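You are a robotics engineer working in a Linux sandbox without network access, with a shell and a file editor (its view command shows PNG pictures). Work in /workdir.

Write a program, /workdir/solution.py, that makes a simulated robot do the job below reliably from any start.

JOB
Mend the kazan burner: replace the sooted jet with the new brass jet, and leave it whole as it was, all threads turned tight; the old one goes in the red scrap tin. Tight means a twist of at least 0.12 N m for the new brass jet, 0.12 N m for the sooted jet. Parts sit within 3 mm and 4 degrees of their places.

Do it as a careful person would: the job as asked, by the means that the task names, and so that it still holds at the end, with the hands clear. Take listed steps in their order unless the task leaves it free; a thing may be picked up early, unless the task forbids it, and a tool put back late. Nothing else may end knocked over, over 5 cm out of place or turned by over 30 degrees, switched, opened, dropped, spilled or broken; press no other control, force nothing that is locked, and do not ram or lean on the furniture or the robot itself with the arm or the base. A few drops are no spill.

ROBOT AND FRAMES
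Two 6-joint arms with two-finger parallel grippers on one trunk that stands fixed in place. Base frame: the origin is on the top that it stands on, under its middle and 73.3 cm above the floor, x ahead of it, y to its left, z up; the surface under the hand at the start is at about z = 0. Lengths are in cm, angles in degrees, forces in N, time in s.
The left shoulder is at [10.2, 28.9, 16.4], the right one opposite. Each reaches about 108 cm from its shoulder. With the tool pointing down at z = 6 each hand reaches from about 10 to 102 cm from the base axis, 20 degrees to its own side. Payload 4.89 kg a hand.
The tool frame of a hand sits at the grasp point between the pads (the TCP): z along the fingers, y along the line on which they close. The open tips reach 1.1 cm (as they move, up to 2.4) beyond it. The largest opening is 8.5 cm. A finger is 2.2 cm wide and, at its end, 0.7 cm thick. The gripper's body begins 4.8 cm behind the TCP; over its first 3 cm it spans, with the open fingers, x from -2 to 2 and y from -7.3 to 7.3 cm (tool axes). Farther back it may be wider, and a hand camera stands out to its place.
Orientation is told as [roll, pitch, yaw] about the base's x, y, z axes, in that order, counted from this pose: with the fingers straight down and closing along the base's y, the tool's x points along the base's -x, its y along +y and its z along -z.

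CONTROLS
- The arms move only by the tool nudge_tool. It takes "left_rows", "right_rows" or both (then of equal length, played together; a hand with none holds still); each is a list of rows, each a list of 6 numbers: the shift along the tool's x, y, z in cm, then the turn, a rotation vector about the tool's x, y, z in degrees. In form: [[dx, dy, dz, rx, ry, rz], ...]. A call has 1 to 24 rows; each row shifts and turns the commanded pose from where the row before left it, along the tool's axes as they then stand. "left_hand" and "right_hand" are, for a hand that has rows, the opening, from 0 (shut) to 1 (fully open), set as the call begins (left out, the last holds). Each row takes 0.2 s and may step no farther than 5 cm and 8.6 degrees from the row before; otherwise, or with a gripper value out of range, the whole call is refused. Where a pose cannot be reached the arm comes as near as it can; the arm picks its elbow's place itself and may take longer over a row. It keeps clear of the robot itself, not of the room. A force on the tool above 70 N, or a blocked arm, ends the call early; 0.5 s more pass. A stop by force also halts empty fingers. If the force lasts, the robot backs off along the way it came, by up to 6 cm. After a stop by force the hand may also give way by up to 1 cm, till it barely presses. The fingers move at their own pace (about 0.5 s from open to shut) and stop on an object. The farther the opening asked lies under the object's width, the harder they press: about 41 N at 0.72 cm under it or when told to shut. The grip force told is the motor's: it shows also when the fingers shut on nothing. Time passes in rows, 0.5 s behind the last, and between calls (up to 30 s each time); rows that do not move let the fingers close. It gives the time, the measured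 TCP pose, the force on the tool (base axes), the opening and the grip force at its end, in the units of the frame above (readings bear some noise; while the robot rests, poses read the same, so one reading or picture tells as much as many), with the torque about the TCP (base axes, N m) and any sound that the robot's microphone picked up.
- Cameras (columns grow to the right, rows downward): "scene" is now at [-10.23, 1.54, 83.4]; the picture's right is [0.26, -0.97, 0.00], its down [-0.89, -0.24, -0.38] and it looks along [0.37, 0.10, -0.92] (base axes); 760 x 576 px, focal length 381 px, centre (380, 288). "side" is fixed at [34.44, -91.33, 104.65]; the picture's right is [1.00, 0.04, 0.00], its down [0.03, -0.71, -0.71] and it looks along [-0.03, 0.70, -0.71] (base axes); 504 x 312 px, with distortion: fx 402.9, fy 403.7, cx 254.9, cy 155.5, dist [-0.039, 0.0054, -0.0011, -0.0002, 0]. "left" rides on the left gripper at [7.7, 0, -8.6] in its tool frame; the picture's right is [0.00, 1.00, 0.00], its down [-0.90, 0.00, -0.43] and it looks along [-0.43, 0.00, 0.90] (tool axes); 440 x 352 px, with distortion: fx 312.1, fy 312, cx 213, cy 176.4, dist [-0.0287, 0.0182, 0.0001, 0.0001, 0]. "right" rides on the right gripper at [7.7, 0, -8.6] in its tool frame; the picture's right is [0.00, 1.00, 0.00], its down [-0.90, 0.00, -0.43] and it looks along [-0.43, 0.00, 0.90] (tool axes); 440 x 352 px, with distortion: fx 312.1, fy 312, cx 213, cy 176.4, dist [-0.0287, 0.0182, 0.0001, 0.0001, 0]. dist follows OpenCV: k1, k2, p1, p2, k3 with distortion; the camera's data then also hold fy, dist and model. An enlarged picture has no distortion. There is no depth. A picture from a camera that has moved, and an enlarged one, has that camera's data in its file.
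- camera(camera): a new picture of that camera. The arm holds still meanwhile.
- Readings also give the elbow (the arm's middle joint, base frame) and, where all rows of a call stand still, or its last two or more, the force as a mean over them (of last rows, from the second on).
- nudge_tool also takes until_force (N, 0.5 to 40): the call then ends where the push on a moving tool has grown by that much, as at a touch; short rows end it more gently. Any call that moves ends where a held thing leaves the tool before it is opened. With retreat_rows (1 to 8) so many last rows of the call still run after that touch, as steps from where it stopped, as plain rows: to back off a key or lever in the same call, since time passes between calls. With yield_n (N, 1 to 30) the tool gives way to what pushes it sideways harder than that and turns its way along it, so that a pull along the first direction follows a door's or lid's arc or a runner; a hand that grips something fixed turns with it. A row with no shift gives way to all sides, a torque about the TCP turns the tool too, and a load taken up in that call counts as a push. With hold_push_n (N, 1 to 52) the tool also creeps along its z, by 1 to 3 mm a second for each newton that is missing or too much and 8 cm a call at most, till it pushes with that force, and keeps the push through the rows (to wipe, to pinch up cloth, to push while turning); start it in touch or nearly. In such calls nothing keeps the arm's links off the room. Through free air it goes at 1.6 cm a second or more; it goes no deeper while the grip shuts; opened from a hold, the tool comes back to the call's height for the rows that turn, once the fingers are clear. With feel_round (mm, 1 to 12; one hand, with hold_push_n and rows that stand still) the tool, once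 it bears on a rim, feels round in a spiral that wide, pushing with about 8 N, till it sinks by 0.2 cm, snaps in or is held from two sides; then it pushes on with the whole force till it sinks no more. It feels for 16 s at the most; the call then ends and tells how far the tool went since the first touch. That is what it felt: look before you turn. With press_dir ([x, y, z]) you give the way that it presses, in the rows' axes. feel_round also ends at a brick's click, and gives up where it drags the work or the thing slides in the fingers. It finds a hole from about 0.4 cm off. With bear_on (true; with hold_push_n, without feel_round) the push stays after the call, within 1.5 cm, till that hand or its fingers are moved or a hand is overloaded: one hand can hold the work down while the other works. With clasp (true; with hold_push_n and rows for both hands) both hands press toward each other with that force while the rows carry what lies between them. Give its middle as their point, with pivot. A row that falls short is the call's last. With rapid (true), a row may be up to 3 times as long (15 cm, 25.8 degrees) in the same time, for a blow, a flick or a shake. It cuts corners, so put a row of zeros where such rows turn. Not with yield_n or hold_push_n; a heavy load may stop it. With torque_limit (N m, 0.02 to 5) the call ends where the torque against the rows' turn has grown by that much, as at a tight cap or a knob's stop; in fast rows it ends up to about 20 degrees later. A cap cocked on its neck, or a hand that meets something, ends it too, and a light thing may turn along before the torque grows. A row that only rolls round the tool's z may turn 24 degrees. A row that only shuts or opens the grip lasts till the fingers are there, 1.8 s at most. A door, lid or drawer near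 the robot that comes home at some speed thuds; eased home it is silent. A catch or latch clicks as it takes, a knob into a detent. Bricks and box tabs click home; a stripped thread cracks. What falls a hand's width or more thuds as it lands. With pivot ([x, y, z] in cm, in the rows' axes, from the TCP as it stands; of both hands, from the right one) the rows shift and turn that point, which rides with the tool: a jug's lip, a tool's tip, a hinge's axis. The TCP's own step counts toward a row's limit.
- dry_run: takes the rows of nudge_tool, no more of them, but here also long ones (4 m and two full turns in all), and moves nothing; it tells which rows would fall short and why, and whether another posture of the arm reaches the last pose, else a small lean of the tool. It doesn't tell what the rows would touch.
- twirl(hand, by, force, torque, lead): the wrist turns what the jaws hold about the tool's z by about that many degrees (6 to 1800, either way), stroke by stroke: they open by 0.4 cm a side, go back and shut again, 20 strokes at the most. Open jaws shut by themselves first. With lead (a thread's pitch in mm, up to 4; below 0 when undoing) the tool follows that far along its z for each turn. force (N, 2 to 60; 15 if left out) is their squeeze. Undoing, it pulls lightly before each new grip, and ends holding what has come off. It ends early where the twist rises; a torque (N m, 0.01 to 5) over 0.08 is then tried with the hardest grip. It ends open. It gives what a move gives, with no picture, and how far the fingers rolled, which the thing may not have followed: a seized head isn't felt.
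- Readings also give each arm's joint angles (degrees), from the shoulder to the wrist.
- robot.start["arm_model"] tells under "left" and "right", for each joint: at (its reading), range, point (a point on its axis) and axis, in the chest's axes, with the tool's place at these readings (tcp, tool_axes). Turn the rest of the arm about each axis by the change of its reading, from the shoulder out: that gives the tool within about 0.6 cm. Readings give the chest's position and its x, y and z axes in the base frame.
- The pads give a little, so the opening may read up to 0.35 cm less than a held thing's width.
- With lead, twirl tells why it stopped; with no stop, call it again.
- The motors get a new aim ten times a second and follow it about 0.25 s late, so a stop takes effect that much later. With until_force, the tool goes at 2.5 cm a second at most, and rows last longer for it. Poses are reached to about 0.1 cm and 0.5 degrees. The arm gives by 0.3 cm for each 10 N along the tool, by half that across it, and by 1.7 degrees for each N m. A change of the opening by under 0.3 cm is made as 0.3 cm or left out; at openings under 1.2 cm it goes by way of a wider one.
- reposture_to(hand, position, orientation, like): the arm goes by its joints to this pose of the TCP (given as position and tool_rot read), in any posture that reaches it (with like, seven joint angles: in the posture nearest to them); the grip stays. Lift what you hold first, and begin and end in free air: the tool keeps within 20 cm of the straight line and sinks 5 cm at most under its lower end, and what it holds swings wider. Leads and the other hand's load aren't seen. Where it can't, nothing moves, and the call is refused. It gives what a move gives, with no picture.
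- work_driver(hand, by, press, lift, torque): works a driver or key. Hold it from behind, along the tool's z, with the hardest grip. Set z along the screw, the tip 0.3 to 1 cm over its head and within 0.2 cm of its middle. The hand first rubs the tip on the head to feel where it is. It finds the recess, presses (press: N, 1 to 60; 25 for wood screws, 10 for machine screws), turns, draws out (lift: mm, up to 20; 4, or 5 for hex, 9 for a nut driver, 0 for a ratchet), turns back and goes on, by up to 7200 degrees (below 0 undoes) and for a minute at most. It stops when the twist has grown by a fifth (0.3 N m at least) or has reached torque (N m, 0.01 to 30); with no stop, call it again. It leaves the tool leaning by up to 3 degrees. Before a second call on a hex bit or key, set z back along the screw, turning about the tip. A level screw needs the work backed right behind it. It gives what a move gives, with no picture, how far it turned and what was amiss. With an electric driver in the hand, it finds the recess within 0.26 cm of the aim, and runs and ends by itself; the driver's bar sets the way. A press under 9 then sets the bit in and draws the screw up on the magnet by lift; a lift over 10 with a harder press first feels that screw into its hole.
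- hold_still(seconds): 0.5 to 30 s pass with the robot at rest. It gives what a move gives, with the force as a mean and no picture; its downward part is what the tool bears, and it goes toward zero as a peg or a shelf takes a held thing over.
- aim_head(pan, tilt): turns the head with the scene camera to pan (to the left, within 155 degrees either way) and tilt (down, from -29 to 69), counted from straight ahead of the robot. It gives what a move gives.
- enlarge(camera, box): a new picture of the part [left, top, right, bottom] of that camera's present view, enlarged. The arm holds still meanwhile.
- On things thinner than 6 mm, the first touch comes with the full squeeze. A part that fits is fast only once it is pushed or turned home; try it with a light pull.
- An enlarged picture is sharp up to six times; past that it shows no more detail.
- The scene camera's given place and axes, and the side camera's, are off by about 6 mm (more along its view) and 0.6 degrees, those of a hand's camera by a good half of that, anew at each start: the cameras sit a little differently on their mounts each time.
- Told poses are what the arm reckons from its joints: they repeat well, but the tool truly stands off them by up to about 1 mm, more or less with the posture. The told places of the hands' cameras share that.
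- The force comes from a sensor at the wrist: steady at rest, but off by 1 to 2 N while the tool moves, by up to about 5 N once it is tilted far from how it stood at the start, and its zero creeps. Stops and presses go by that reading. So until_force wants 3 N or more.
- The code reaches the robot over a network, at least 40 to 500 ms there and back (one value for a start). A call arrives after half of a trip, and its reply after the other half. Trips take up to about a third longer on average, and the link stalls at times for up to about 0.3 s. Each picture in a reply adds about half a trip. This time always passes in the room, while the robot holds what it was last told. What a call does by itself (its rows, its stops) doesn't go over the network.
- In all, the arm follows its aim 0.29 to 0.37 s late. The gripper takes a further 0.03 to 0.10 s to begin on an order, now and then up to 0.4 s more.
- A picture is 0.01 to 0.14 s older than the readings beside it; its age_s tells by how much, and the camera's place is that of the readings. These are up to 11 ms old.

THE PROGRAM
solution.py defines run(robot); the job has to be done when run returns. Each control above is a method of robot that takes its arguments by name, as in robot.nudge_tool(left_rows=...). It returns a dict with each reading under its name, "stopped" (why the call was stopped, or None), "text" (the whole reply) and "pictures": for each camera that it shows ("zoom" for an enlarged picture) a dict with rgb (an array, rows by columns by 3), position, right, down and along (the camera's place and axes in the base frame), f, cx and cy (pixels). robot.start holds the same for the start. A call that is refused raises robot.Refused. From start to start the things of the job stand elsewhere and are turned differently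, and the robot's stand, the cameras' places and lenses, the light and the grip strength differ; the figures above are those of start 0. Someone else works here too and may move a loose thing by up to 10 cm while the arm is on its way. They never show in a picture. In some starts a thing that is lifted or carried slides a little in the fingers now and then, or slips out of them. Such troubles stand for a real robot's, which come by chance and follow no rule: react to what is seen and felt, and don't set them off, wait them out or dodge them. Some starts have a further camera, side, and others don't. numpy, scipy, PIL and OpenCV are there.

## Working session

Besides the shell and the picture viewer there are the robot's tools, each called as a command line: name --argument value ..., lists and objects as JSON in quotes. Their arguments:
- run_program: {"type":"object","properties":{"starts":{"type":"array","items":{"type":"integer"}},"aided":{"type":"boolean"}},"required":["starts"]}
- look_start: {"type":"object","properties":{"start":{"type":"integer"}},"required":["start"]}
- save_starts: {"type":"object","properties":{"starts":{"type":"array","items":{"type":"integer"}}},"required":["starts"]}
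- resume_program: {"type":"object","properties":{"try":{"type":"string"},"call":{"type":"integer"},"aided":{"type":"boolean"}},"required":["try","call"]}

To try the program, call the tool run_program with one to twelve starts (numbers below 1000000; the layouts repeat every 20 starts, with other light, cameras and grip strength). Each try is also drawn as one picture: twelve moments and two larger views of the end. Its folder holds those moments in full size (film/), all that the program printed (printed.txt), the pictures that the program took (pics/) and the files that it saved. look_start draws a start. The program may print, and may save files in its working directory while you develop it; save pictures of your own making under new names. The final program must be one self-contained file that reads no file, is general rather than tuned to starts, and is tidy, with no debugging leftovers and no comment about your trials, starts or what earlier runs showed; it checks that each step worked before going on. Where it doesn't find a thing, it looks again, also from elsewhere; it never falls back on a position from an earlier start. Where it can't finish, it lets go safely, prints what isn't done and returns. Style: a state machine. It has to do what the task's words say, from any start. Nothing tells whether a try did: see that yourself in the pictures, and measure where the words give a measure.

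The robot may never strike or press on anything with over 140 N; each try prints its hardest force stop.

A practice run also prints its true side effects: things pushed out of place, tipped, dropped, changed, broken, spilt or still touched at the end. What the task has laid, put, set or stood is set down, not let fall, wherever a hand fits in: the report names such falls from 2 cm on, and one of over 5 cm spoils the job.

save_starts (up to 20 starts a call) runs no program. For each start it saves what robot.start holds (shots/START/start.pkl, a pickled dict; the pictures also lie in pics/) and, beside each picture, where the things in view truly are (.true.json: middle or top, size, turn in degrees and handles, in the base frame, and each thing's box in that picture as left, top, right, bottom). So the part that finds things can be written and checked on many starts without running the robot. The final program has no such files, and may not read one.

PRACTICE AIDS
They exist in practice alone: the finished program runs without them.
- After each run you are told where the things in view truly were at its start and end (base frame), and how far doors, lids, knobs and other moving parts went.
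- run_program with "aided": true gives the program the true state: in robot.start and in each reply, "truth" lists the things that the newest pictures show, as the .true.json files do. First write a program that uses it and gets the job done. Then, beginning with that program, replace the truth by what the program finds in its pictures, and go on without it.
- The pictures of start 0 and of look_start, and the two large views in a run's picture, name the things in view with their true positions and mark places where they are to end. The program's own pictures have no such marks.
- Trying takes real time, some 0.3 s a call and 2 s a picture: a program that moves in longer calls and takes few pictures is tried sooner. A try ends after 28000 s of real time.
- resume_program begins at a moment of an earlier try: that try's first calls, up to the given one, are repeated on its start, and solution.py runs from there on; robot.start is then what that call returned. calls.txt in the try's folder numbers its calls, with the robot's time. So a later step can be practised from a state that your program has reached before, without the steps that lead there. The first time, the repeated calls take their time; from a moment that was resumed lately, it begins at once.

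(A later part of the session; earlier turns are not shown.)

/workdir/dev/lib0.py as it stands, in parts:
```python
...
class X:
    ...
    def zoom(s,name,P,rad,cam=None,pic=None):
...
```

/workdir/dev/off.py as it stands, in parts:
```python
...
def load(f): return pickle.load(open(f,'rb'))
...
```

```bash
cd /workdir; cat src/s5_plan.py; cat src/s3_vision.py
```

```text
# ------------------------------------------------------------------------------------ planning

TABLE, IN_TIN, SEAT, LOOSEN, TIGHTEN = 'the table', 'the tin', 'its seat', 'loosen', 'tighten'


class World:
    """Where everything was last seen or put."""

    def __init__(self, arms):
        self.stands = [MAST] + [Body(PEDESTAL, Pose(arm.root * [1, 1, 0]), 'grey') for arm in arms]
        self.base, self.free, self.poses = None, None, {}

    def body(self, model):
        return Body(model.shape, self.poses[model], model.colour)

    def fixtures(self):
        return self.stands + [Body(shape, self.base, colour) for colour, shape in BASE.items() if self.base]

    def bodies(self, *without):
        return [self.body(model) for model in self.poses if model not in without] + self.fixtures()

    def room(self, points, *without):
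        """Distance of each point from the table and from all on it."""
        room = np.minimum(points[..., 2], nearest(self.bodies(*without), points, 9))
        return np.minimum(room, self.free.room(points)) if self.free else room

    def oddness(self, model, pose):
        """How far a pose is from bearing on something without sinking into it, or from the open table."""
        skin = pose.world(model.shape.skin)
        astray = -self.free.bare(skin.mean(0)) if self.free else 0
        return max(astray, abs(np.minimum(skin[:, 2], nearest(self.bodies(model), skin)).min()))

    def seat(self, model):
        return self.base + model.seat * Z

    def floor(self, model, pose):
        """The height of the level surface under a thing: the tin's bottom, the burner's plate or the table."""
        middle = pose.world(model.shape.middle)
        if self.over_tin(model, middle):
            return TIN_FLOOR
        return PLATE_TOP * (np.abs(self.base.local(middle)[:2]) < PLATE_HALF).all()

    def rests(self, model, pose):
        """The poses of rest on the table, in the tin and on the burner that lie near a pose, the nearest first."""
        middle, skin, found = pose.world(model.shape.middle), pose.world(model.shape.skin), []
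        alone = np.minimum(nearest(self.bodies(model), skin), self.free.bare(skin)).min() > 0.7
        for tilt, height in [*((tilt, self.floor(model, pose)) for tilt in model.rests), (0, model.seat or 0)]:
            axes = turn(unit(lean_vector(pose.axis)) * (tilt - pose.tilt)) @ pose.R
            rest = model.resting(middle, axes) + height * Z
            found.append((max(abs((middle - rest.world(model.shape.middle))[2]),
                              np.radians(abs(tilt - pose.tilt)) * model.shape.radius), rest))
        return [rest for off, rest in cheapest(found) if off < model.play * (2.5 if alone else 1)]

    def landing(self, model, pose):
        """Where a thing would come to rest if it fell straight down from a pose."""
        if length((pose.p - self.base.p)[:2]) < 2 and pose.tilt < 20:
            return model.likest(self.seat(model), pose)
        return model.resting(pose.world(model.shape.middle), pose.R)

    def seated(self, model):
        pose = self.poses[model]
        off = pose.world(model.shape.middle) - self.seat(model).world(model.shape.middle)
        twist = wrapped(pose.yaw - self.base.yaw, model.symmetry) if model.symmetry else 0
        return length(off[:2]) < 0.24 and abs(off[2]) < 0.1 and pose.tilt < 1 and abs(twist) < 2.8

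    def on_stud(self, jet):
        if jet not in self.poses or jet.shape is not JET:
            return False
        off = self.body(jet).middle - self.seat(jet).world(jet.shape.middle)
        return length(off[:2]) < 0.4 and abs(off[2]) < 1.0 and self.poses[jet].tilt < 15

    def standing(self, model):
        """Whether it stands upright on the table, out of the burner's way."""
        pose = self.poses[model]
        clear = nearest(self.fixtures(), self.body(model).skin).min() > 1.5
        return pose.tilt < 5 and abs(pose.p[2]) < 0.35 and clear

    def over_tin(self, model, point):
        return model is not TIN and TIN in self.poses and (np.abs(self.poses[TIN].local(point)) < [4.6, 3.6, 2.6]).all()

    def in_tin(self, model):
        return model in self.poses and self.over_tin(model, self.body(model).middle)

    def covers(self, model):
        """For each other loose thing, the share of this one that would meet it on being lifted."""
        rising = self.body(model).skin[::3, None] + np.arange(0.8, 14, 0.15)[:, None] * Z
        return {other: (self.body(other).distance(rising, 0) < -0.08).any(1).mean()
                for other in self.poses if other not in (model, TIN) and not self.on_stud(other)}

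    def hidden(self, model):
        return model in self.poses and sum(self.covers(model).values()) > 0.3

    def topmost(self, model, under=()):
        """What has to be taken first for a thing to be lifted: the top of the heap on it, or else itself."""
        uppers = [other for other, share in self.covers(model).items() if share > 0.005 and other not in under]
        highest = max(uppers, key=lambda other: self.body(other).skin[:, 2].max(), default=None)
        return self.topmost(highest, (*under, model)) if highest else model

    def near(self, place, gap):
        """The loose things that lie within a gap of a place."""
        return [model for model in self.poses if not self.on_stud(model)
                and length((self.body(model).middle - place)[:2]) < gap + model.shape.radius]


Transfer = namedtuple('Transfer', 'cost grip pick place target')


class Planner:
    """Chooses grips, places and routes that keep the hand, the wrist and the load clear."""
    STANDOFF = 3.5
    MOST_TILT, MOST_LEAN = 72, 52
    CRAMPED = np.array([0, -12, 0])  # between the mast and the other arm

    def __init__(self, arm, world):
        self.arm, self.world = arm, world
        self.failed, self.blocked = Counter(), []

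    def gaps(self, tool, opening, *without):
        """Clearances of the points of hand and wrist at a pose, or None where the arm cannot go."""
        posture = self.arm.posture(tool)
        if posture is None or abs(posture.twist) > self.arm.TWIST_LIMIT:
            return None
        shape = hand_shape(opening)
        return np.concatenate([self.world.room(tool.world(shape.skin), *without) - 0.25 * (shape.grain - 0.45),
                               self.world.room(posture.links, *without) - self.arm.LINK_RADIUS])

    def standoff(self, tool, leeway=0.0):
        """The pose from which the hand comes in, and to which it draws back."""
        return tool + -(self.STANDOFF * tool.axis + leeway * unit(tool.axis * [1, 1, 0]))

    def access(self, model, tool, opening, leeway=0.0):
        """The cost of coming down to a pose and away again, infinite where something is in the way."""
        back, cost = self.standoff(tool, leeway), 0.0
        for pose in (tool, tool + 0.45 * (back.p - tool.p), back, back + 4 * Z, back + 9 * Z):
            gaps = self.gaps(pose, opening, model)
            if gaps is None or gaps.min() < 0.03:
                return np.inf
            cost += 25 * np.exp(-gaps / 1.2).mean()
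        return cost

    def strain(self, tool):
        """The cost of a posture, before looking at what is round it."""
        tilt = 180 - tool.tilt
        posture = self.arm.posture(tool) if tilt < self.MOST_TILT else None
        if posture is None or abs(posture.twist) > self.arm.TWIST_LIMIT:
            return np.inf
        return 0.04 * tilt + (posture.twist / 110) ** 2

    def picks(self, model, pose, among):
        """Those of the grips that can be taken, as (cost, grip), the best first."""
        found = []
        for grip in among:
            tool = pose @ grip.tool
            cost = grip.cost + self.strain(tool) + 2 * self.failed[grip.tool]
            if np.isfinite(cost):
                access = self.access(model, tool, grip.opening)
                if np.isinf(access):
                    grip = grip._replace(opening=round(grip.width + 0.6, 1))
                    access = self.access(model, tool, grip.opening) + 3
                found.append((cost + access, grip))
        return cheapest(found)

    def transfers(self, model, pose, picks, targets):
        """Ways to take a thing from a pose to a target, from good to poor. targets(grip) gives (cost, pose)."""
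        options = []
        for cost, grip in picks:
            pick = pose @ grip.tool
            start = self.arm.attitude(pick)
            for extra, target in targets(grip):
                place = target @ grip.tool
                extra += self.strain(place)
                if np.isfinite(extra):
                    extra += 0.02 * length(self.arm.attitude(place) - start)
                    options.append(Transfer(cost + extra, grip, pick, place, target))
        options = cheapest(options)[:900]
        for first in range(0, len(options), 60):
            yield from cheapest(
                way._replace(cost=way.cost + self.access(model, way.place, way.grip.opening, model.leeway(way.target)))
                for way in options[first:first + 60])[:3]

    def workable(self, way):
        """Asks the robot whether it reaches both ends of a way, and the poses that it comes and goes by."""
        return self.arm.reaches([pose for end in (way.pick, way.place)
                                 for pose in (end + 12 * Z, self.standoff(end) + 2 * Z, end)])

    def spots(self, model, near, gap=3.0, taken=(), count=14):
        """Free places on the table for a thing, as (cost, place). taken are (place, radius) to keep free."""
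        world, radius = self.world, model.shape.radius
        places = lattice((0, -50, 0), (90, 90, 1), 2).reshape(-1, 3)
        room = np.minimum(world.free.bare(places), length(places - world.base.p) - 12)
        discs = [(world.body(m).middle * [1, 1, 0], m.shape.radius) for m in world.poses if m is not model]
        discs += [(stand.pose.p, 9) for stand in world.stands]
        for place, size in [*discs, *taken, *self.blocked]:
            room = np.minimum(room, length(places - place) - size)
        reach = length((places - self.arm.root)[:, :2])
        from_tin = length((np.linspace(near, places, 8) - world.poses[TIN].p)[..., :2]).min(0)
        flaws = [0.4 * (36 - reach), 0.7 * (reach - 65), 0.5 * (34 - length(places - self.CRAMPED)),
                 0.6 * (2.5 * radius - from_tin), 7 * np.exp((radius + gap - room) / 3.5)]
        cost = 0.12 * length((places - near)[:, :2]) + np.maximum(flaws, 0).sum(0)
        cost[(room < radius + gap) | (reach < self.arm.NEAREST + 4)] = np.inf
        found = []
        for value, place in cheapest(zip(cost, places)):
            if len(found) < count and all(length(place - other) > 5 for _, other in found):
                found.append((value, place))
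        return found

    def reserved(self, model):
        """The places near the burner, and the ways there, that a thing should leave to the parts still to come off."""
        taken, base = [], self.world.base.p
        for part in itertools.takewhile(lambda part: part is not model, STACK):
            if part in self.world.poses and not self.world.standing(part):
                for _, place in self.spots(part, base, 1.5, taken, 1):
                    taken += [(point, part.shape.radius) for point in (place, (place + base) / 2)]
        return taken

    @staticmethod
    def varied(picks, count=6):
        """The best few picks for each way that the thing's axis can lie in the hand."""
        kinds = defaultdict(list)
        for cost, grip in picks:
            kinds[tuple(grip.tool.R[2].round(1))].append((cost, grip))
        return [pick for kind in kinds.values() for pick in kind[:count]]

    @staticmethod
    def spun_for(grip, pose):
        """A tilted pose, spun about the thing's axis so that the hand lies square to it, either way up."""
        across = min(grip.tool.R.T[1::-1], key=lambda side: round(abs(side[2]), 2))
        return [pose @ Pose(R=turn((square - bearing(across)) * Z)) for square in (90, 270)]

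    @staticmethod
    def lays(model, tilt, spots):
        """Poses of a thing with this tilt at the spots, facing any way, as (cost, pose)."""
        return [(cost, model.resting(place, turn(facing * Z) @ turn(tilt * Y)) + place[2] * Z)
                for cost, place in spots for facing in range(0, 360, 30)]

    def raisings(self, model, pose, picks, spots):
        """Ways to stand a thing upright at one of the spots, facing any way."""
        targets = [(cost, Pose(place, turn(yaw * Z))) for cost, place in spots
                   for yaw in pose.yaw + np.arange(0, 360, 30)]
        upright = [(cost, grip) for cost, grip in self.varied(picks) if grip.lean <= self.MOST_LEAN]
        return self.transfers(model, pose, upright, lambda grip: targets)

    def layings(self, model, pose, picks, lays):
        """Ways to lay a thing in one of these poses."""
        return self.transfers(model, pose, self.varied(picks), lambda grip: [
            (cost, spun) for cost, laid in lays for spun in self.spun_for(grip, laid)])

    def onward(self, model, laid):
        """The cost of standing up a thing that lies in a pose, infinite where that cannot be done."""
        picks = self.picks(model, laid, [grip for grip in model.grips if grip.lean <= self.MOST_LEAN])[:2]
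        ways = self.raisings(model, laid, picks, [(0, laid.world(model.shape.middle) * [1, 1, 0])])
        return next((way.cost for way in itertools.islice(ways, 2) if self.workable(way)), np.inf)

    def to_table(self, model, pose, picks):
        """Ways to stand a thing upright on the table, and after them ways to bring it nearer to that."""
        yield from self.raisings(model, pose, picks, self.spots(model, pose.p, 3.0, self.reserved(model)))
        yield from self.raisings(model, pose, picks, self.spots(model, pose.p, 1.5))
        here = [(pose.p * [1, 1, 0], -3)]
        spots = self.spots(model, pose.p, 8.0, here, 5) or self.spots(model, pose.p, 3.0, here, 5)
        for tilt in model.halfways:
            lays = self.lays(model, tilt, spots)
            if tilt % 180 and tilt in model.rests:
                lays = cheapest((cost + self.onward(model, laid), laid) for cost, laid in lays)
            yield from self.layings(model, pose, picks, lays)

    def to_tin(self, model, pose, picks):
        """Ways to put a thing in the middle of the tin, standing or lying."""
        spots = [(0, self.world.poses[TIN].p * [1, 1, 0] + TIN_FLOOR * Z)]
        return heapq.merge(self.raisings(model, pose, picks, spots),
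                           self.layings(model, pose, picks, self.lays(model, 90, spots)), key=lambda way: way.cost)

    def to_seat(self, model, pose, picks):
        """Ways to the thing's seat on the burner, preferring the turn that it had there."""
        seat = self.world.seat(model)
        targets = [(6 * (model in STACK and angle > 0), seat.turned(angle * Z, seat.p))
                   for angle in range(0, 360, model.symmetry or 5)]
< truncated lines 278-395 >
... corrected(self, told):
        return told @ Pose(self.error[:3], turn(np.degrees(self.error[3:]))) + self.shift


class View:
    """An undistorted picture, with the camera's place and the hand that may be in it."""
    FAR = 1000.0

    def __init__(self, picture, eye, hand):
        self.told, self.eye, self.hand = camera_pose(picture), eye, hand
        self.focus, self.centre = picture['f'], np.array([picture['cx'], picture['cy']])
        self.size = np.array(picture['rgb'].shape[1::-1])
        self.tone = cv2.GaussianBlur(np.sqrt(np.float32(picture['rgb']) + 4), (0, 0), 1.0)
        colours = log_colour(picture['rgb'])
        table = commonest_colour(colours, eye.table)
        if eye.table is None:
            eye.table = table
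        red, blue, light = cv2.split(np.float32(colours - table))
        plain = np.maximum(step_up(-red, 0.06, 0.02), step_up(blue, 0.13, 0.03)) * step_up(-red, -0.2, 0.05)
        green = step_up(-red - blue / 2, 0.24, 0.05)
        grey = plain * (1 - green) * step_up(light - blue, -1.3, 0.25)
        self.share = {
            'table': step_up(-np.hypot(red / 0.06, blue / 0.13), -1, 0.25) * step_up(light, -1.1, 0.2),
            'brass': step_up(-blue, 0.19, 0.05) * step_up(-red, -0.35, 0.05),
            'red': step_up(red + blue, 0.3, 0.08),
            'grey': grey,
            'sooty': grey * step_up(-light, -0.2, 0.08),
            'dark': np.maximum(plain * step_up(blue - light, 0.5, 0.2), step_up(-light, 1.2, 0.15)) * (1 - green)}

    @property
    def camera(self):
        return self.eye.corrected(self.told)

    def project(self, points):
        """Pixels of points, and the pixels that a centimetre spans at each."""
        local = self.camera.local(points)
        scale = self.focus / np.maximum(local[..., 2], 1)
        return local[..., :2] * scale[..., None] + self.centre, scale

    def rays(self, pixels):
        flat = (pixels - self.centre) / self.focus
        return np.column_stack([flat, np.ones(len(flat))]) @ self.camera.R.T

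    def holds(self, pixels, margin=0):
        return ((pixels >= margin) & (pixels <= self.size - 1 - margin)).all(-1)

    def read(self, image, points):
        """The image's values where the points show, and 0 for points outside the picture."""
        pixels = self.project(points)[0]
        u, v = np.moveaxis(np.clip(pixels + 0.5, 0, self.size - 1).astype(int), -1, 0)
        return image[v, u] * self.holds(pixels)

    def depths(self, bodies, margin):
        """At each pixel, how far off the hand or the nearest of the bodies is, or FAR where none shows."""
        points, grain = (np.concatenate(column) for column in
                         zip(*((body.skin, body.shape.grain) for body in [self.hand, *bodies])))
        depth, (pixels, scale) = self.camera.local(points)[:, 2], self.project(points)
        image = np.full(self.size[::-1], self.FAR, np.float32)
        for k in np.argsort(-depth)[:(depth > 7).sum()]:
            size = int(scale[k] * (0.5 * grain[k] + margin) + 1)
            cv2.circle(image, (int(pixels[k, 0]), int(pixels[k, 1])), size, float(depth[k]), -1)
        return image

    def uncovered(self, bodies, margin):
        """Which pixels show neither these bodies nor the hand."""
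        return self.depths(bodies, margin) == self.FAR

    def visible_edges(self, body, others):
        """The body's edges in sight: points, tangents, outward directions, and which are its contour."""
        points, tangents, first, second, sharp = body.shape.edges
        sight = unit(body.pose.local(self.camera.p) - points)
        a, b = (first * sight).sum(1) > 0, (second * sight).sum(1) > 0
        keep = np.flatnonzero((a != b) | (a & sharp))
        keep = keep[self.holds(self.project(body.pose.world(points[keep]))[0], 6)]
        outward = unit(first[keep] + second[keep])
        lines = (points[keep] + 0.08 * outward)[:, None] + sight[keep, None] * np.linspace(-10.65, 10.65, 72)[:, None]
        behind, before = (half.min(1) > 0 for half in np.split(body.shape.distance(lines), 2, axis=1))
        keep, outward, contour = keep[before], outward[before], (behind & (a != b)[keep])[before]
        start, way = body.pose.world(points[keep, None]), sight[keep, None] @ body.pose.R.T
        clear = nearest(others, start + way * np.arange(0.4, 14, 0.4)[:, None]).min(1) > 0.02
        last = np.minimum(np.arange(4, 15, 0.5), length(start - self.camera.p))[..., None]
        clear &= self.hand.distance(self.camera.p - way * last).min(1) > 0.15
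        return points[keep][clear], tangents[keep][clear], outward[clear], contour[clear]

    def match(self, edges, pose, colour, reach):
        """Seeks each edge across itself. Gives the points, the planes they were seen in, and how clearly."""
        points, tangents, outward, contour = edges
        points = pose.world(points)
        pixels, scale = self.project(points)
        run = unit(self.project(points + 0.01 * tangents @ pose.R.T)[0] - pixels)
        across = run[:, ::-1] * [1, -1]
        across *= np.where(((self.project(points + 0.01 * outward @ pose.R.T)[0] - pixels) * across).sum(1) < 0,
                           -1, 1)[:, None]
        spread, side = max(reach * scale.mean(), 1.2), int(np.clip(0.14 * scale.mean(), 2, 5))
        taps = np.arange(-int(2.5 * spread) - side - 1, int(2.5 * spread) + side + 2)
        lines = np.float32(pixels[:, None] + taps[:, None] * across[:, None])
        tone, share = (cv2.remap(image, lines, None, cv2.INTER_LINEAR, borderMode=cv2.BORDER_REPLICATE)
                       for image in (self.tone, self.share[colour]))
        contrast = length(np.gradient(tone, axis=1))[:, side:-side]
        inside, outside, taps = share[:, :-2 * side], share[:, 2 * side:], taps[side:-side]
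        fitting = inside * np.where(contour[:, None], 1 - 0.6 * outside, 0.4 * outside)
        peak = (contrast >= np.roll(contrast, 1, 1)) & (contrast >= np.roll(contrast, -1, 1))
        clarity = peak * fitting * np.tanh(contrast / 0.3)
        best = (clarity * np.sqrt(contrast) * np.exp(-0.5 * (taps / spread) ** 2))[:, 1:-1].argmax(1) + 1
        rows = np.arange(len(best))
        before, top, after = (contrast[rows, best + k] for k in (-1, 0, 1))
        offset = taps[best] + np.clip(0.5 * (after - before) / np.maximum(2 * top - before - after, 1e-6), -1, 1)
        seen = pixels + offset[:, None] * across
        return points, unit(np.cross(self.rays(seen), self.rays(seen + run))), clarity[rows, best], scale


class Sighting(namedtuple('Sighting', 'pose agreement support')):
    """A fitted pose. agreement is the share of its contour that was found; support counts its inner edges too."""

    @property
    def merit(self):
        return self.agreement + self.support


def fit(model, pose, views, others, reach=0.6, level=False, calibrate=False):
    """Draws a model's edges onto those in the pictures.

    With level, its height and tilt stay as they are. With calibrate, the camera's mount is solved too.
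    """
    eye, edges = views[0].eye, None
    agreement = support = 0.0
    for count, scope in enumerate(np.geomspace(reach, 0.06, 9)):
        body = Body(model.shape, pose)
        if count in (0, 3, 6):
            edges = [view.visible_edges(body, others) for view in views]
        rows, misses, weights, found, contour = [], [], [], [], []
        for view, visible in zip(views, edges):
            if len(visible[0]) < 8:
                continue
            points, planes, clarity, scale = view.match(visible, pose, model.colour, scope)
            camera = view.camera
            miss = (planes * (points - camera.p)).sum(1)
            rows.append(np.hstack([planes, np.cross(points - body.middle, planes), -planes @ camera.R,
                                   -np.cross(points - camera.p, planes) @ camera.R]))
            misses.append(miss)
            blur = 0.04 + 0.5 / scale
            weights.append(clarity / (1 + (miss / np.maximum(scope, blur)) ** 2) / blur ** 2)
            found.append(np.minimum(1, 3 * clarity) * np.exp(-0.5 * (miss / (1.5 * blur)) ** 2))
            contour.append(visible[3])
        if not rows:
            return Sighting(pose, 0.0, 0.0)
        rows, misses, weights, found, contour = map(np.concatenate, (rows, misses, weights, found, contour))
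        agreement, support = found[contour].sum() / max(contour.sum(), 20), found.mean()
        stiffness = np.diag([1.0] * 3 + [30.0] * 3 + list(30 / eye.DOUBT ** 2 if calibrate else [1e12] * 6))
        if level:
            stiffness[[2, 3, 4], [2, 3, 4]] = 1e12
        if not model.symmetry:
            stiffness[3:6, 3:6] += 1e9 * np.outer(pose.axis, pose.axis)
        pull = np.concatenate([np.zeros(6), eye.error * calibrate])
        change = -np.linalg.solve(rows.T @ (rows * weights[:, None]) + stiffness,
                                  rows.T @ (weights * misses) + stiffness @ pull)
        pose = pose.turned(np.degrees(change[3:6]), body.middle) + change[:3]
        if calibrate:
            eye.error = eye.error + change[6:]
    return Sighting(pose, agreement, support)


class FreeSpace:
    """The space over the table that was seen to hold nothing but the known things, in cubes of 1 cm."""
    LOW, HIGH = np.array([-10, -70, 0]), np.array([100, 100, 29])

    def __init__(self, views, bodies):
        cubes = lattice(self.LOW, self.HIGH, 1)
        self.clear = np.zeros(cubes.shape[:3], bool)
        self.carve(views)
        floor = ndimage.binary_opening(self.clear[:, :, 0], np.ones((3, 3))) | (nearest(bodies, cubes[:, :, 0]) < 2)
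        patches = ndimage.label(floor)[0]
        floor = patches == np.bincount(patches[floor]).argmax()
        floor |= ndimage.binary_closing(floor, iterations=3)
        self.floor = ndimage.distance_transform_edt(floor) - ndimage.distance_transform_edt(~floor)
        self.walls = cubes[floor, 0].max(0)[:2]
        self.clear[floor] = True
        self.carve([])

    def carve(self, views):
        """Frees the space through which these views see the table."""
        cubes = lattice(self.LOW, self.HIGH, 1)
        for view in views:
            self.clear |= view.read(view.share['table'] * view.uncovered([], 0.1), cubes) > 0.5
        self.space = ndimage.distance_transform_edt(self.clear) - 0.5

    def index(self, points):
        return tuple(np.moveaxis(np.clip(points - self.LOW + 0.5, 0, self.HIGH - self.LOW - 1).astype(int), -1, 0))

    def bare(self, points):
        """How far places lie within the bare table, below 0 outside it."""
        return self.floor[self.index(points)[:2]]

    def in_sight(self, view):
        """Which pixels of a view look down on the bare table, past all else that stands there."""
        rays = view.rays(np.mgrid[:view.size[1], :view.size[0]][::-1].reshape(2, -1).T)
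        fall = rays / np.minimum(rays[:, 2:], -0.01)
        clear = self.bare(view.camera.p - fall * view.camera.p[2]) > 0
        for height in np.arange(4, min(self.HIGH[2] - 2, view.camera.p[2]), 4):
            clear &= self.space[self.index(view.camera.p + fall * (height - view.camera.p[2]))] > 0
        return clear.reshape(view.size[::-1])

    def room(self, points):
        """Distance from what else stands on the table, and from the walls that may rise behind it."""
        clutter = np.maximum(self.space[self.index(points)], points[..., 2] - self.HIGH[2])
        return np.minimum(clutter, (self.walls - points[..., :2]).min(-1))


class Cloud:
    """How strongly the pictures say that a colour fills each small cube of a box of space."""
    DULL = {'dark', 'grey', 'sooty'}

    def __init__(self, colour, views, bodies, free, low, high, spurned=()):
        self.low, self.step = np.array(low, float), min(0.5, (high[0] - low[0]) / 40)
        cubes = lattice(low, high, self.step)
        alike = [body for body in bodies if body.colour == colour or {body.colour, colour} <= self.DULL]
        total, count = 0.0, 0.0
        for view in views:
            usable = view.uncovered(alike, 0.15) & (free.in_sight(view) if free else True)
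            vote = np.where(usable, 2 * view.share[colour] - 1, -view.share['table'])
            shown = view.read(view.depths(bodies, 0), cubes) > view.camera.local(cubes)[..., 2] - 0.5
            total, count = total + view.read(vote, cubes) * shown, count + view.read(usable, cubes) * shown
        self.value = total / np.maximum(count, np.clip(0.6 * len(views), 1.5, 2.5))
        likely = self.value > 0
        self.value[likely] -= 2 * (nearest(bodies, cubes[likely]) < -0.1)
        self.value[cubes[..., 2] < 0] = -1
        for place in spurned:
            self.value[length((cubes - place)[..., :2]) < 5] = -1
        self.seeds = cubes[self.value > max(0.2, 0.6 * self.value.max())]

    def score(self, shape, places, axes):
        points = places[:, None] + np.einsum('nij,kj->nki', axes, shape.core)
        cubes = np.clip((points - self.low) / self.step + 0.5, 0, np.array(self.value.shape) - 1).astype(int)
        return self.value[cubes[..., 0], cubes[..., 1], cubes[..., 2]].mean(1)

    def poses(self, model, tilt=None, height=None, wanted=3):
        """The best few poses of a model, with any tilt and height of its foot or with the given ones."""
        if not len(self.seeds):
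            return []
        shape, random, count = model.shape, np.random.default_rng(1), 15000
        if tilt is None:
            axes = turn(random.normal(0, 50, (count, 3)) * [1, 1, 3])
        else:
            axes = turn(random.uniform(0, 360, (count, 1)) * Z) @ turn(tilt * Y)
        freedom = [[1, 1, height is None], [tilt is None, tilt is None, 1]]
        inner = np.einsum('nij,nj->ni', axes, shape.core[random.integers(len(shape.core), size=count)])
        places = self.seeds[random.integers(len(self.seeds), size=count)] - inner
        if height is not None:
            places[:, 2] = height
        best = np.argsort(-self.score(shape, places, axes))[:60]
        places, axes = places[best], axes[best]
        for size in np.geomspace(2.4, 0.3, 10) * self.step:
            jitter = random.normal(0, size, (len(best), 30, 2, 3)) * freedom
            jitter[:, 0] = 0
            new_axes = turn(jitter[:, :, 1].reshape(-1, 3) * 45 / shape.radius) @ np.repeat(axes, 30, 0)
            new_places = ((places + axes @ shape.middle)[:, None] + jitter[:, :, 0]).reshape(-1, 3)
            new_places -= new_axes @ shape.middle
            scores = self.score(shape, new_places, new_axes).reshape(-1, 30)
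            best = scores.argmax(1) + 30 * np.arange(len(scores))
            places, axes, scores = new_places[best], new_axes[best], scores.max(1)
        chosen = []
        for k in np.argsort(-scores):
            pose = Pose(places[k], axes[k])
            novel = all(length(pose.p - other.p) > 3 * self.step or pose.axis @ other.axis < 0.93 for other in chosen)
            if scores[k] > 0.15 and novel:
                chosen.append(pose)
        return chosen[:wanted]
```

```bash
cd /workdir; sed -n 215,330p src/s5_plan.py; ls shots | head; ls shots/0 shots/0/pics 2>/dev/null | head -30; python3 - <<'E'
import json,glob
f=glob.glob('/workdir/shots/0/**/*scene*.true.json',recursive=True)
print(f)
for t in json.load(open(f[0])):
    print(t)
E
```

```text
        return taken

    @staticmethod
    def varied(picks, count=6):
        """The best few picks for each way that the thing's axis can lie in the hand."""
        kinds = defaultdict(list)
        for cost, grip in picks:
            kinds[tuple(grip.tool.R[2].round(1))].append((cost, grip))
        return [pick for kind in kinds.values() for pick in kind[:count]]

    @staticmethod
    def spun_for(grip, pose):
        """A tilted pose, spun about the thing's axis so that the hand lies square to it, either way up."""
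        across = min(grip.tool.R.T[1::-1], key=lambda side: round(abs(side[2]), 2))
        return [pose @ Pose(R=turn((square - bearing(across)) * Z)) for square in (90, 270)]

    @staticmethod
    def lays(model, tilt, spots):
        """Poses of a thing with this tilt at the spots, facing any way, as (cost, pose)."""
        return [(cost, model.resting(place, turn(facing * Z) @ turn(tilt * Y)) + place[2] * Z)
                for cost, place in spots for facing in range(0, 360, 30)]

    def raisings(self, model, pose, picks, spots):
        """Ways to stand a thing upright at one of the spots, facing any way."""
        targets = [(cost, Pose(place, turn(yaw * Z))) for cost, place in spots
                   for yaw in pose.yaw + np.arange(0, 360, 30)]
        upright = [(cost, grip) for cost, grip in self.varied(picks) if grip.lean <= self.MOST_LEAN]
        return self.transfers(model, pose, upright, lambda grip: targets)

    def layings(self, model, pose, picks, lays):
        """Ways to lay a thing in one of these poses."""
        return self.transfers(model, pose, self.varied(picks), lambda grip: [
            (cost, spun) for cost, laid in lays for spun in self.spun_for(grip, laid)])

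    def onward(self, model, laid):
        """The cost of standing up a thing that lies in a pose, infinite where that cannot be done."""
        picks = self.picks(model, laid, [grip for grip in model.grips if grip.lean <= self.MOST_LEAN])[:2]
        ways = self.raisings(model, laid, picks, [(0, laid.world(model.shape.middle) * [1, 1, 0])])
        return next((way.cost for way in itertools.islice(ways, 2) if self.workable(way)), np.inf)

    def to_table(self, model, pose, picks):
        """Ways to stand a thing upright on the table, and after them ways to bring it nearer to that."""
        yield from self.raisings(model, pose, picks, self.spots(model, pose.p, 3.0, self.reserved(model)))
        yield from self.raisings(model, pose, picks, self.spots(model, pose.p, 1.5))
        here = [(pose.p * [1, 1, 0], -3)]
        spots = self.spots(model, pose.p, 8.0, here, 5) or self.spots(model, pose.p, 3.0, here, 5)
        for tilt in model.halfways:
            lays = self.lays(model, tilt, spots)
            if tilt % 180 and tilt in model.rests:
                lays = cheapest((cost + self.onward(model, laid), laid) for cost, laid in lays)
            yield from self.layings(model, pose, picks, lays)

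    def to_tin(self, model, pose, picks):
        """Ways to put a thing in the middle of the tin, standing or lying."""
        spots = [(0, self.world.poses[TIN].p * [1, 1, 0] + TIN_FLOOR * Z)]
        return heapq.merge(self.raisings(model, pose, picks, spots),
                           self.layings(model, pose, picks, self.lays(model, 90, spots)), key=lambda way: way.cost)

    def to_seat(self, model, pose, picks):
        """Ways to the thing's seat on the burner, preferring the turn that it had there."""
        seat = self.world.seat(model)
        targets = [(6 * (model in STACK and angle > 0), seat.turned(angle * Z, seat.p))
                   for angle in range(0, 360, model.symmetry or 5)]
        return self.transfers(model, pose, picks[:16], lambda grip: targets)

    def crowding(self, model, shift):
        """How hemmed in a thing would be on its way through a shift, and how hard to take after it."""
        world, pose = self.world, self.world.poses[model]
        skin = pose.world(model.shape.skin[::3])
        skin = skin[skin[:, 2] > skin[:, 2].min() + 0.4] + np.linspace(0.15, 1, 8)[:, None, None] * shift
        room = np.minimum(nearest(world.bodies(model), skin), world.free.bare(skin))
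        easiest = min([30] + [cost for cost, _ in self.picks(model, pose + shift, model.grips[::2])])
        return np.exp(-room).mean() + 2 * max(0, -room.min()) + easiest / 30 + 0.03 * length(shift)

    def drags(self, model):
        """Poses with the shut fingertips on top of a hemmed-in thing, each with a shift toward open space."""
        body = self.world.body(model)
        top = body.skin[np.argmax(body.skin[:, 2] - 0.3 * length((body.skin - body.middle)[:, :2]))]
        leans = [0 * Z] + [lean * heading(angle) for lean in (15, 30, 45) for angle in range(0, 360, 45)]
        tools = [Pose(top, turn(lean) @ turn(yaw * Z) @ DOWN) @ Pose(-tip_reach(0) * Z)
                 for lean in leans for yaw in range(0, 360, 20)]
        tools = cheapest((self.strain(tool) + self.access(model, tool, 0), tool) for tool in tools)[:60]
        spot = tuple(np.round(body.middle / 2))
        angles = [(min(self.crowding(model, far * heading(angle)) for far in (3, 6, 11))
                   + 0.3 * self.failed[spot, angle], angle) for angle in range(0, 360, 30)]
        for _, angle in cheapest(angles):
            self.failed[spot, angle] += 1
            shift = 3 * heading(angle)
            for _, tool in cheapest((cost + self.access(model, tool + shift, 0), tool) for cost, tool in tools)[:2]:
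                yield tool + -0.1 * shift, shift

    def way(self, model, goal, grip=None):
        """The best way to take a thing to a goal, with any grip or with the one that holds it, or None."""
        pose = self.arm.tool @ grip.tool.inverse() if grip else self.world.poses[model]
        ways = {TABLE: self.to_table, IN_TIN: self.to_tin, SEAT: self.to_seat}[goal]
        kinds = [model.straight_grips] if goal == SEAT else [model.grips, model.spare_grips]
        choices = [[(0, grip)]] if grip else (self.picks(model, pose, among) for among in kinds)
        return next((way for picks in choices if picks for way in ways(model, pose, picks) if self.workable(way)), None)

    def lowest(self, tool, points, floor, margin, without):
        """The least height, not under the floor, to which the tool can come down with this margin."""
        height = max(floor, 45.0)
        while height > floor:
            pose = tool + (height - tool.p[2]) * Z
            spare = self.world.room(pose.world(points), *without).min() - margin
            if spare < 0.1:
                break
            height = max(floor, height - min(spare, 4.0))
        return height

    def detour(self, end, opening, load, bulge):
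        """A route that bulges sideways by so much and climbs over what is in its way, as (cost, poses)."""
        start, step, margin = self.arm.tool, *((1.7, 1.3) if load else (3.5, 3.0))
        poses = self.arm.blend(start, end, step, self.arm.ROW_TURN * 0.95)
        side = bulge * unit(np.cross(Z, end.p - start.p))
        poses = [pose + side * np.sin(angle) for pose, angle in zip(poses, np.linspace(0, np.pi, len(poses)))]
0
1
10
11
12
13
14
15
16
17
shots/0:
pics
start.pkl

shots/0/pics:
000_left.json
000_left.png
000_left.true.json
000_right.json
000_right.png
000_right.true.json
000_scene.json
000_scene.png
000_scene.true.json
000_side.json
000_side.png
000_side.true.json
['/workdir/shots/0/pics/000_scene.true.json']
time_s
things
```

```bash
cd /workdir; python3 - <<'E'
import glob,cv2,numpy as np
fs=sorted(glob.glob('runs/052_start103/pics/*zoom.png'))
ims=[]
for f in fs[15:]:
    im=cv2.imread(f); im=(255*(im/255.)**.7).astype('u1'); im=cv2.resize(im,(220,176),interpolation=cv2.INTER_AREA)
    cv2.putText(im,f.split('/')[-1][:3],(2,14),0,.5,(0,255,255),1); ims.append(im)
while len(ims)%8: ims.append(ims[0]*0)
cv2.imwrite('tmp/a.png',np.vstack([np.hstack(ims[k:k+8]) for k in range(0,len(ims),8)]))
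print(len(fs))
E
```

```text
64
```

View /workdir/tmp/a.png

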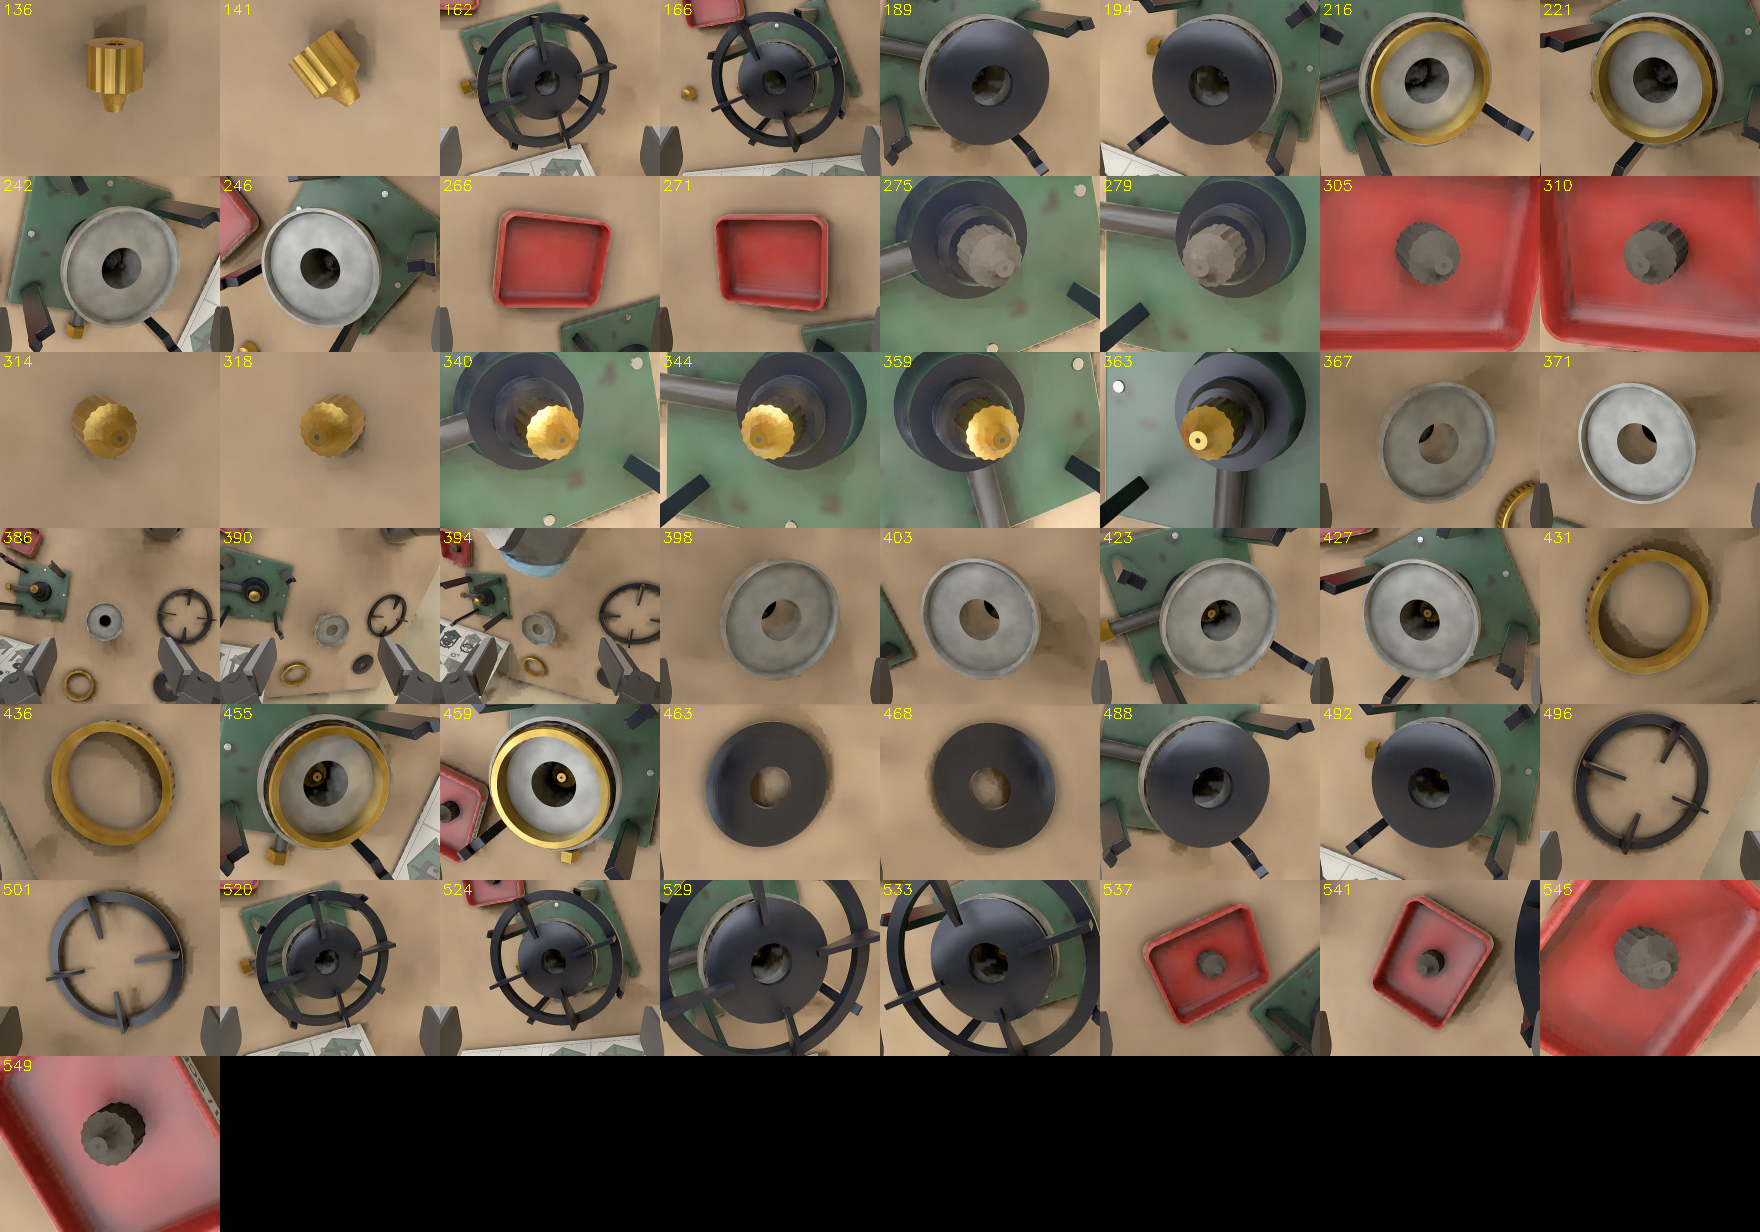

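```bash
cd /workdir; python3 - <<'E'
import glob,cv2,numpy as np,json
fs=sorted(glob.glob('runs/052_start100/pics/*zoom.png'))
ims=[]
for f in fs[30:]:
    im=cv2.imread(f); im=(255*(im/255.)**.7).astype('u1'); im=cv2.resize(im,(220,176),interpolation=cv2.INTER_AREA)
    cv2.putText(im,f.split('/')[-1][:3],(2,14),0,.5,(0,255,255),1); ims.append(im)
while len(ims)%8: ims.append(ims[0]*0)
cv2.imwrite('tmp/a.png',np.vstack([np.hstack(ims[k:k+8]) for k in range(0,len(ims),8)]))
for t in json.load(open('/workdir/shots/0/pics/000_scene.true.json'))['things']: print(t)
E
ls pics tmp | head -80
```

```text
{'name': 'burner head', 'centre': [37.0, 15.0, 6.9], 'size': [11.2, 11.2, 7.8], 'yaw': -90.0, 'tilt': 0, 'foot_top_z': [3.0, 10.8], 'box': [351, 202, 401, 238]}
{'name': 'brass flame ring', 'centre': [37.0, 15.0, 10.9], 'size': [10.0, 10.0, 1.8], 'yaw': -90.0, 'tilt': 0, 'foot_top_z': [10.0, 11.8], 'box': [355, 220, 397, 232]}
{'name': 'flame cap', 'centre': [37.0, 15.0, 11.8], 'size': [10.6, 10.6, 1.3], 'yaw': -90.0, 'tilt': 0, 'foot_top_z': [11.1, 12.4], 'box': [352, 188, 400, 230]}
{'name': 'kazan support ring', 'centre': [37.0, 15.0, 13.5], 'size': [18.4, 18.4, 3.4], 'yaw': -90.0, 'tilt': 0, 'foot_top_z': [11.8, 15.2], 'box': [334, 167, 418, 245]}
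{'name': 'new brass jet', 'centre': [20.9, -0.3, 1.2], 'size': [2.4, 2.4, 3.0], 'yaw': 26.0, 'tilt': 90, 'foot_top_z': [0.0, 2.4], 'box': [418, 301, 431, 316]}
{'name': 'gorelka scrap', 'top': [28.2, -11.5, 0.4], 'size': [10.4, 8.4], 'yaw': 38.0}
{'name': 'leaflet', 'centre': [52.6, -19.4, 13.3], 'size': [42.0, 19.3, 26.5], 'yaw': -106.0, 'tilt': 0, 'foot_top_z': [0.0, 26.5], 'box': [432, 79, 689, 280]}
{'name': 'red scrap tin', 'centre': [28.2, -11.5, 1.3], 'size': [11.0, 9.0, 2.5], 'yaw': 38.0, 'tilt': 0, 'foot_top_z': [0.0, 2.5], 'box': [451, 263, 507, 318]}
pics:

tmp:
a.png
a.py
all0.png
all1.png
b.png
d.py
e.py
ed.py
m1
m2
q.py
s3_old.py
s6_old.py
solution_052.py
src_037
src_045
src_047
src_049
src_051
src_052
```

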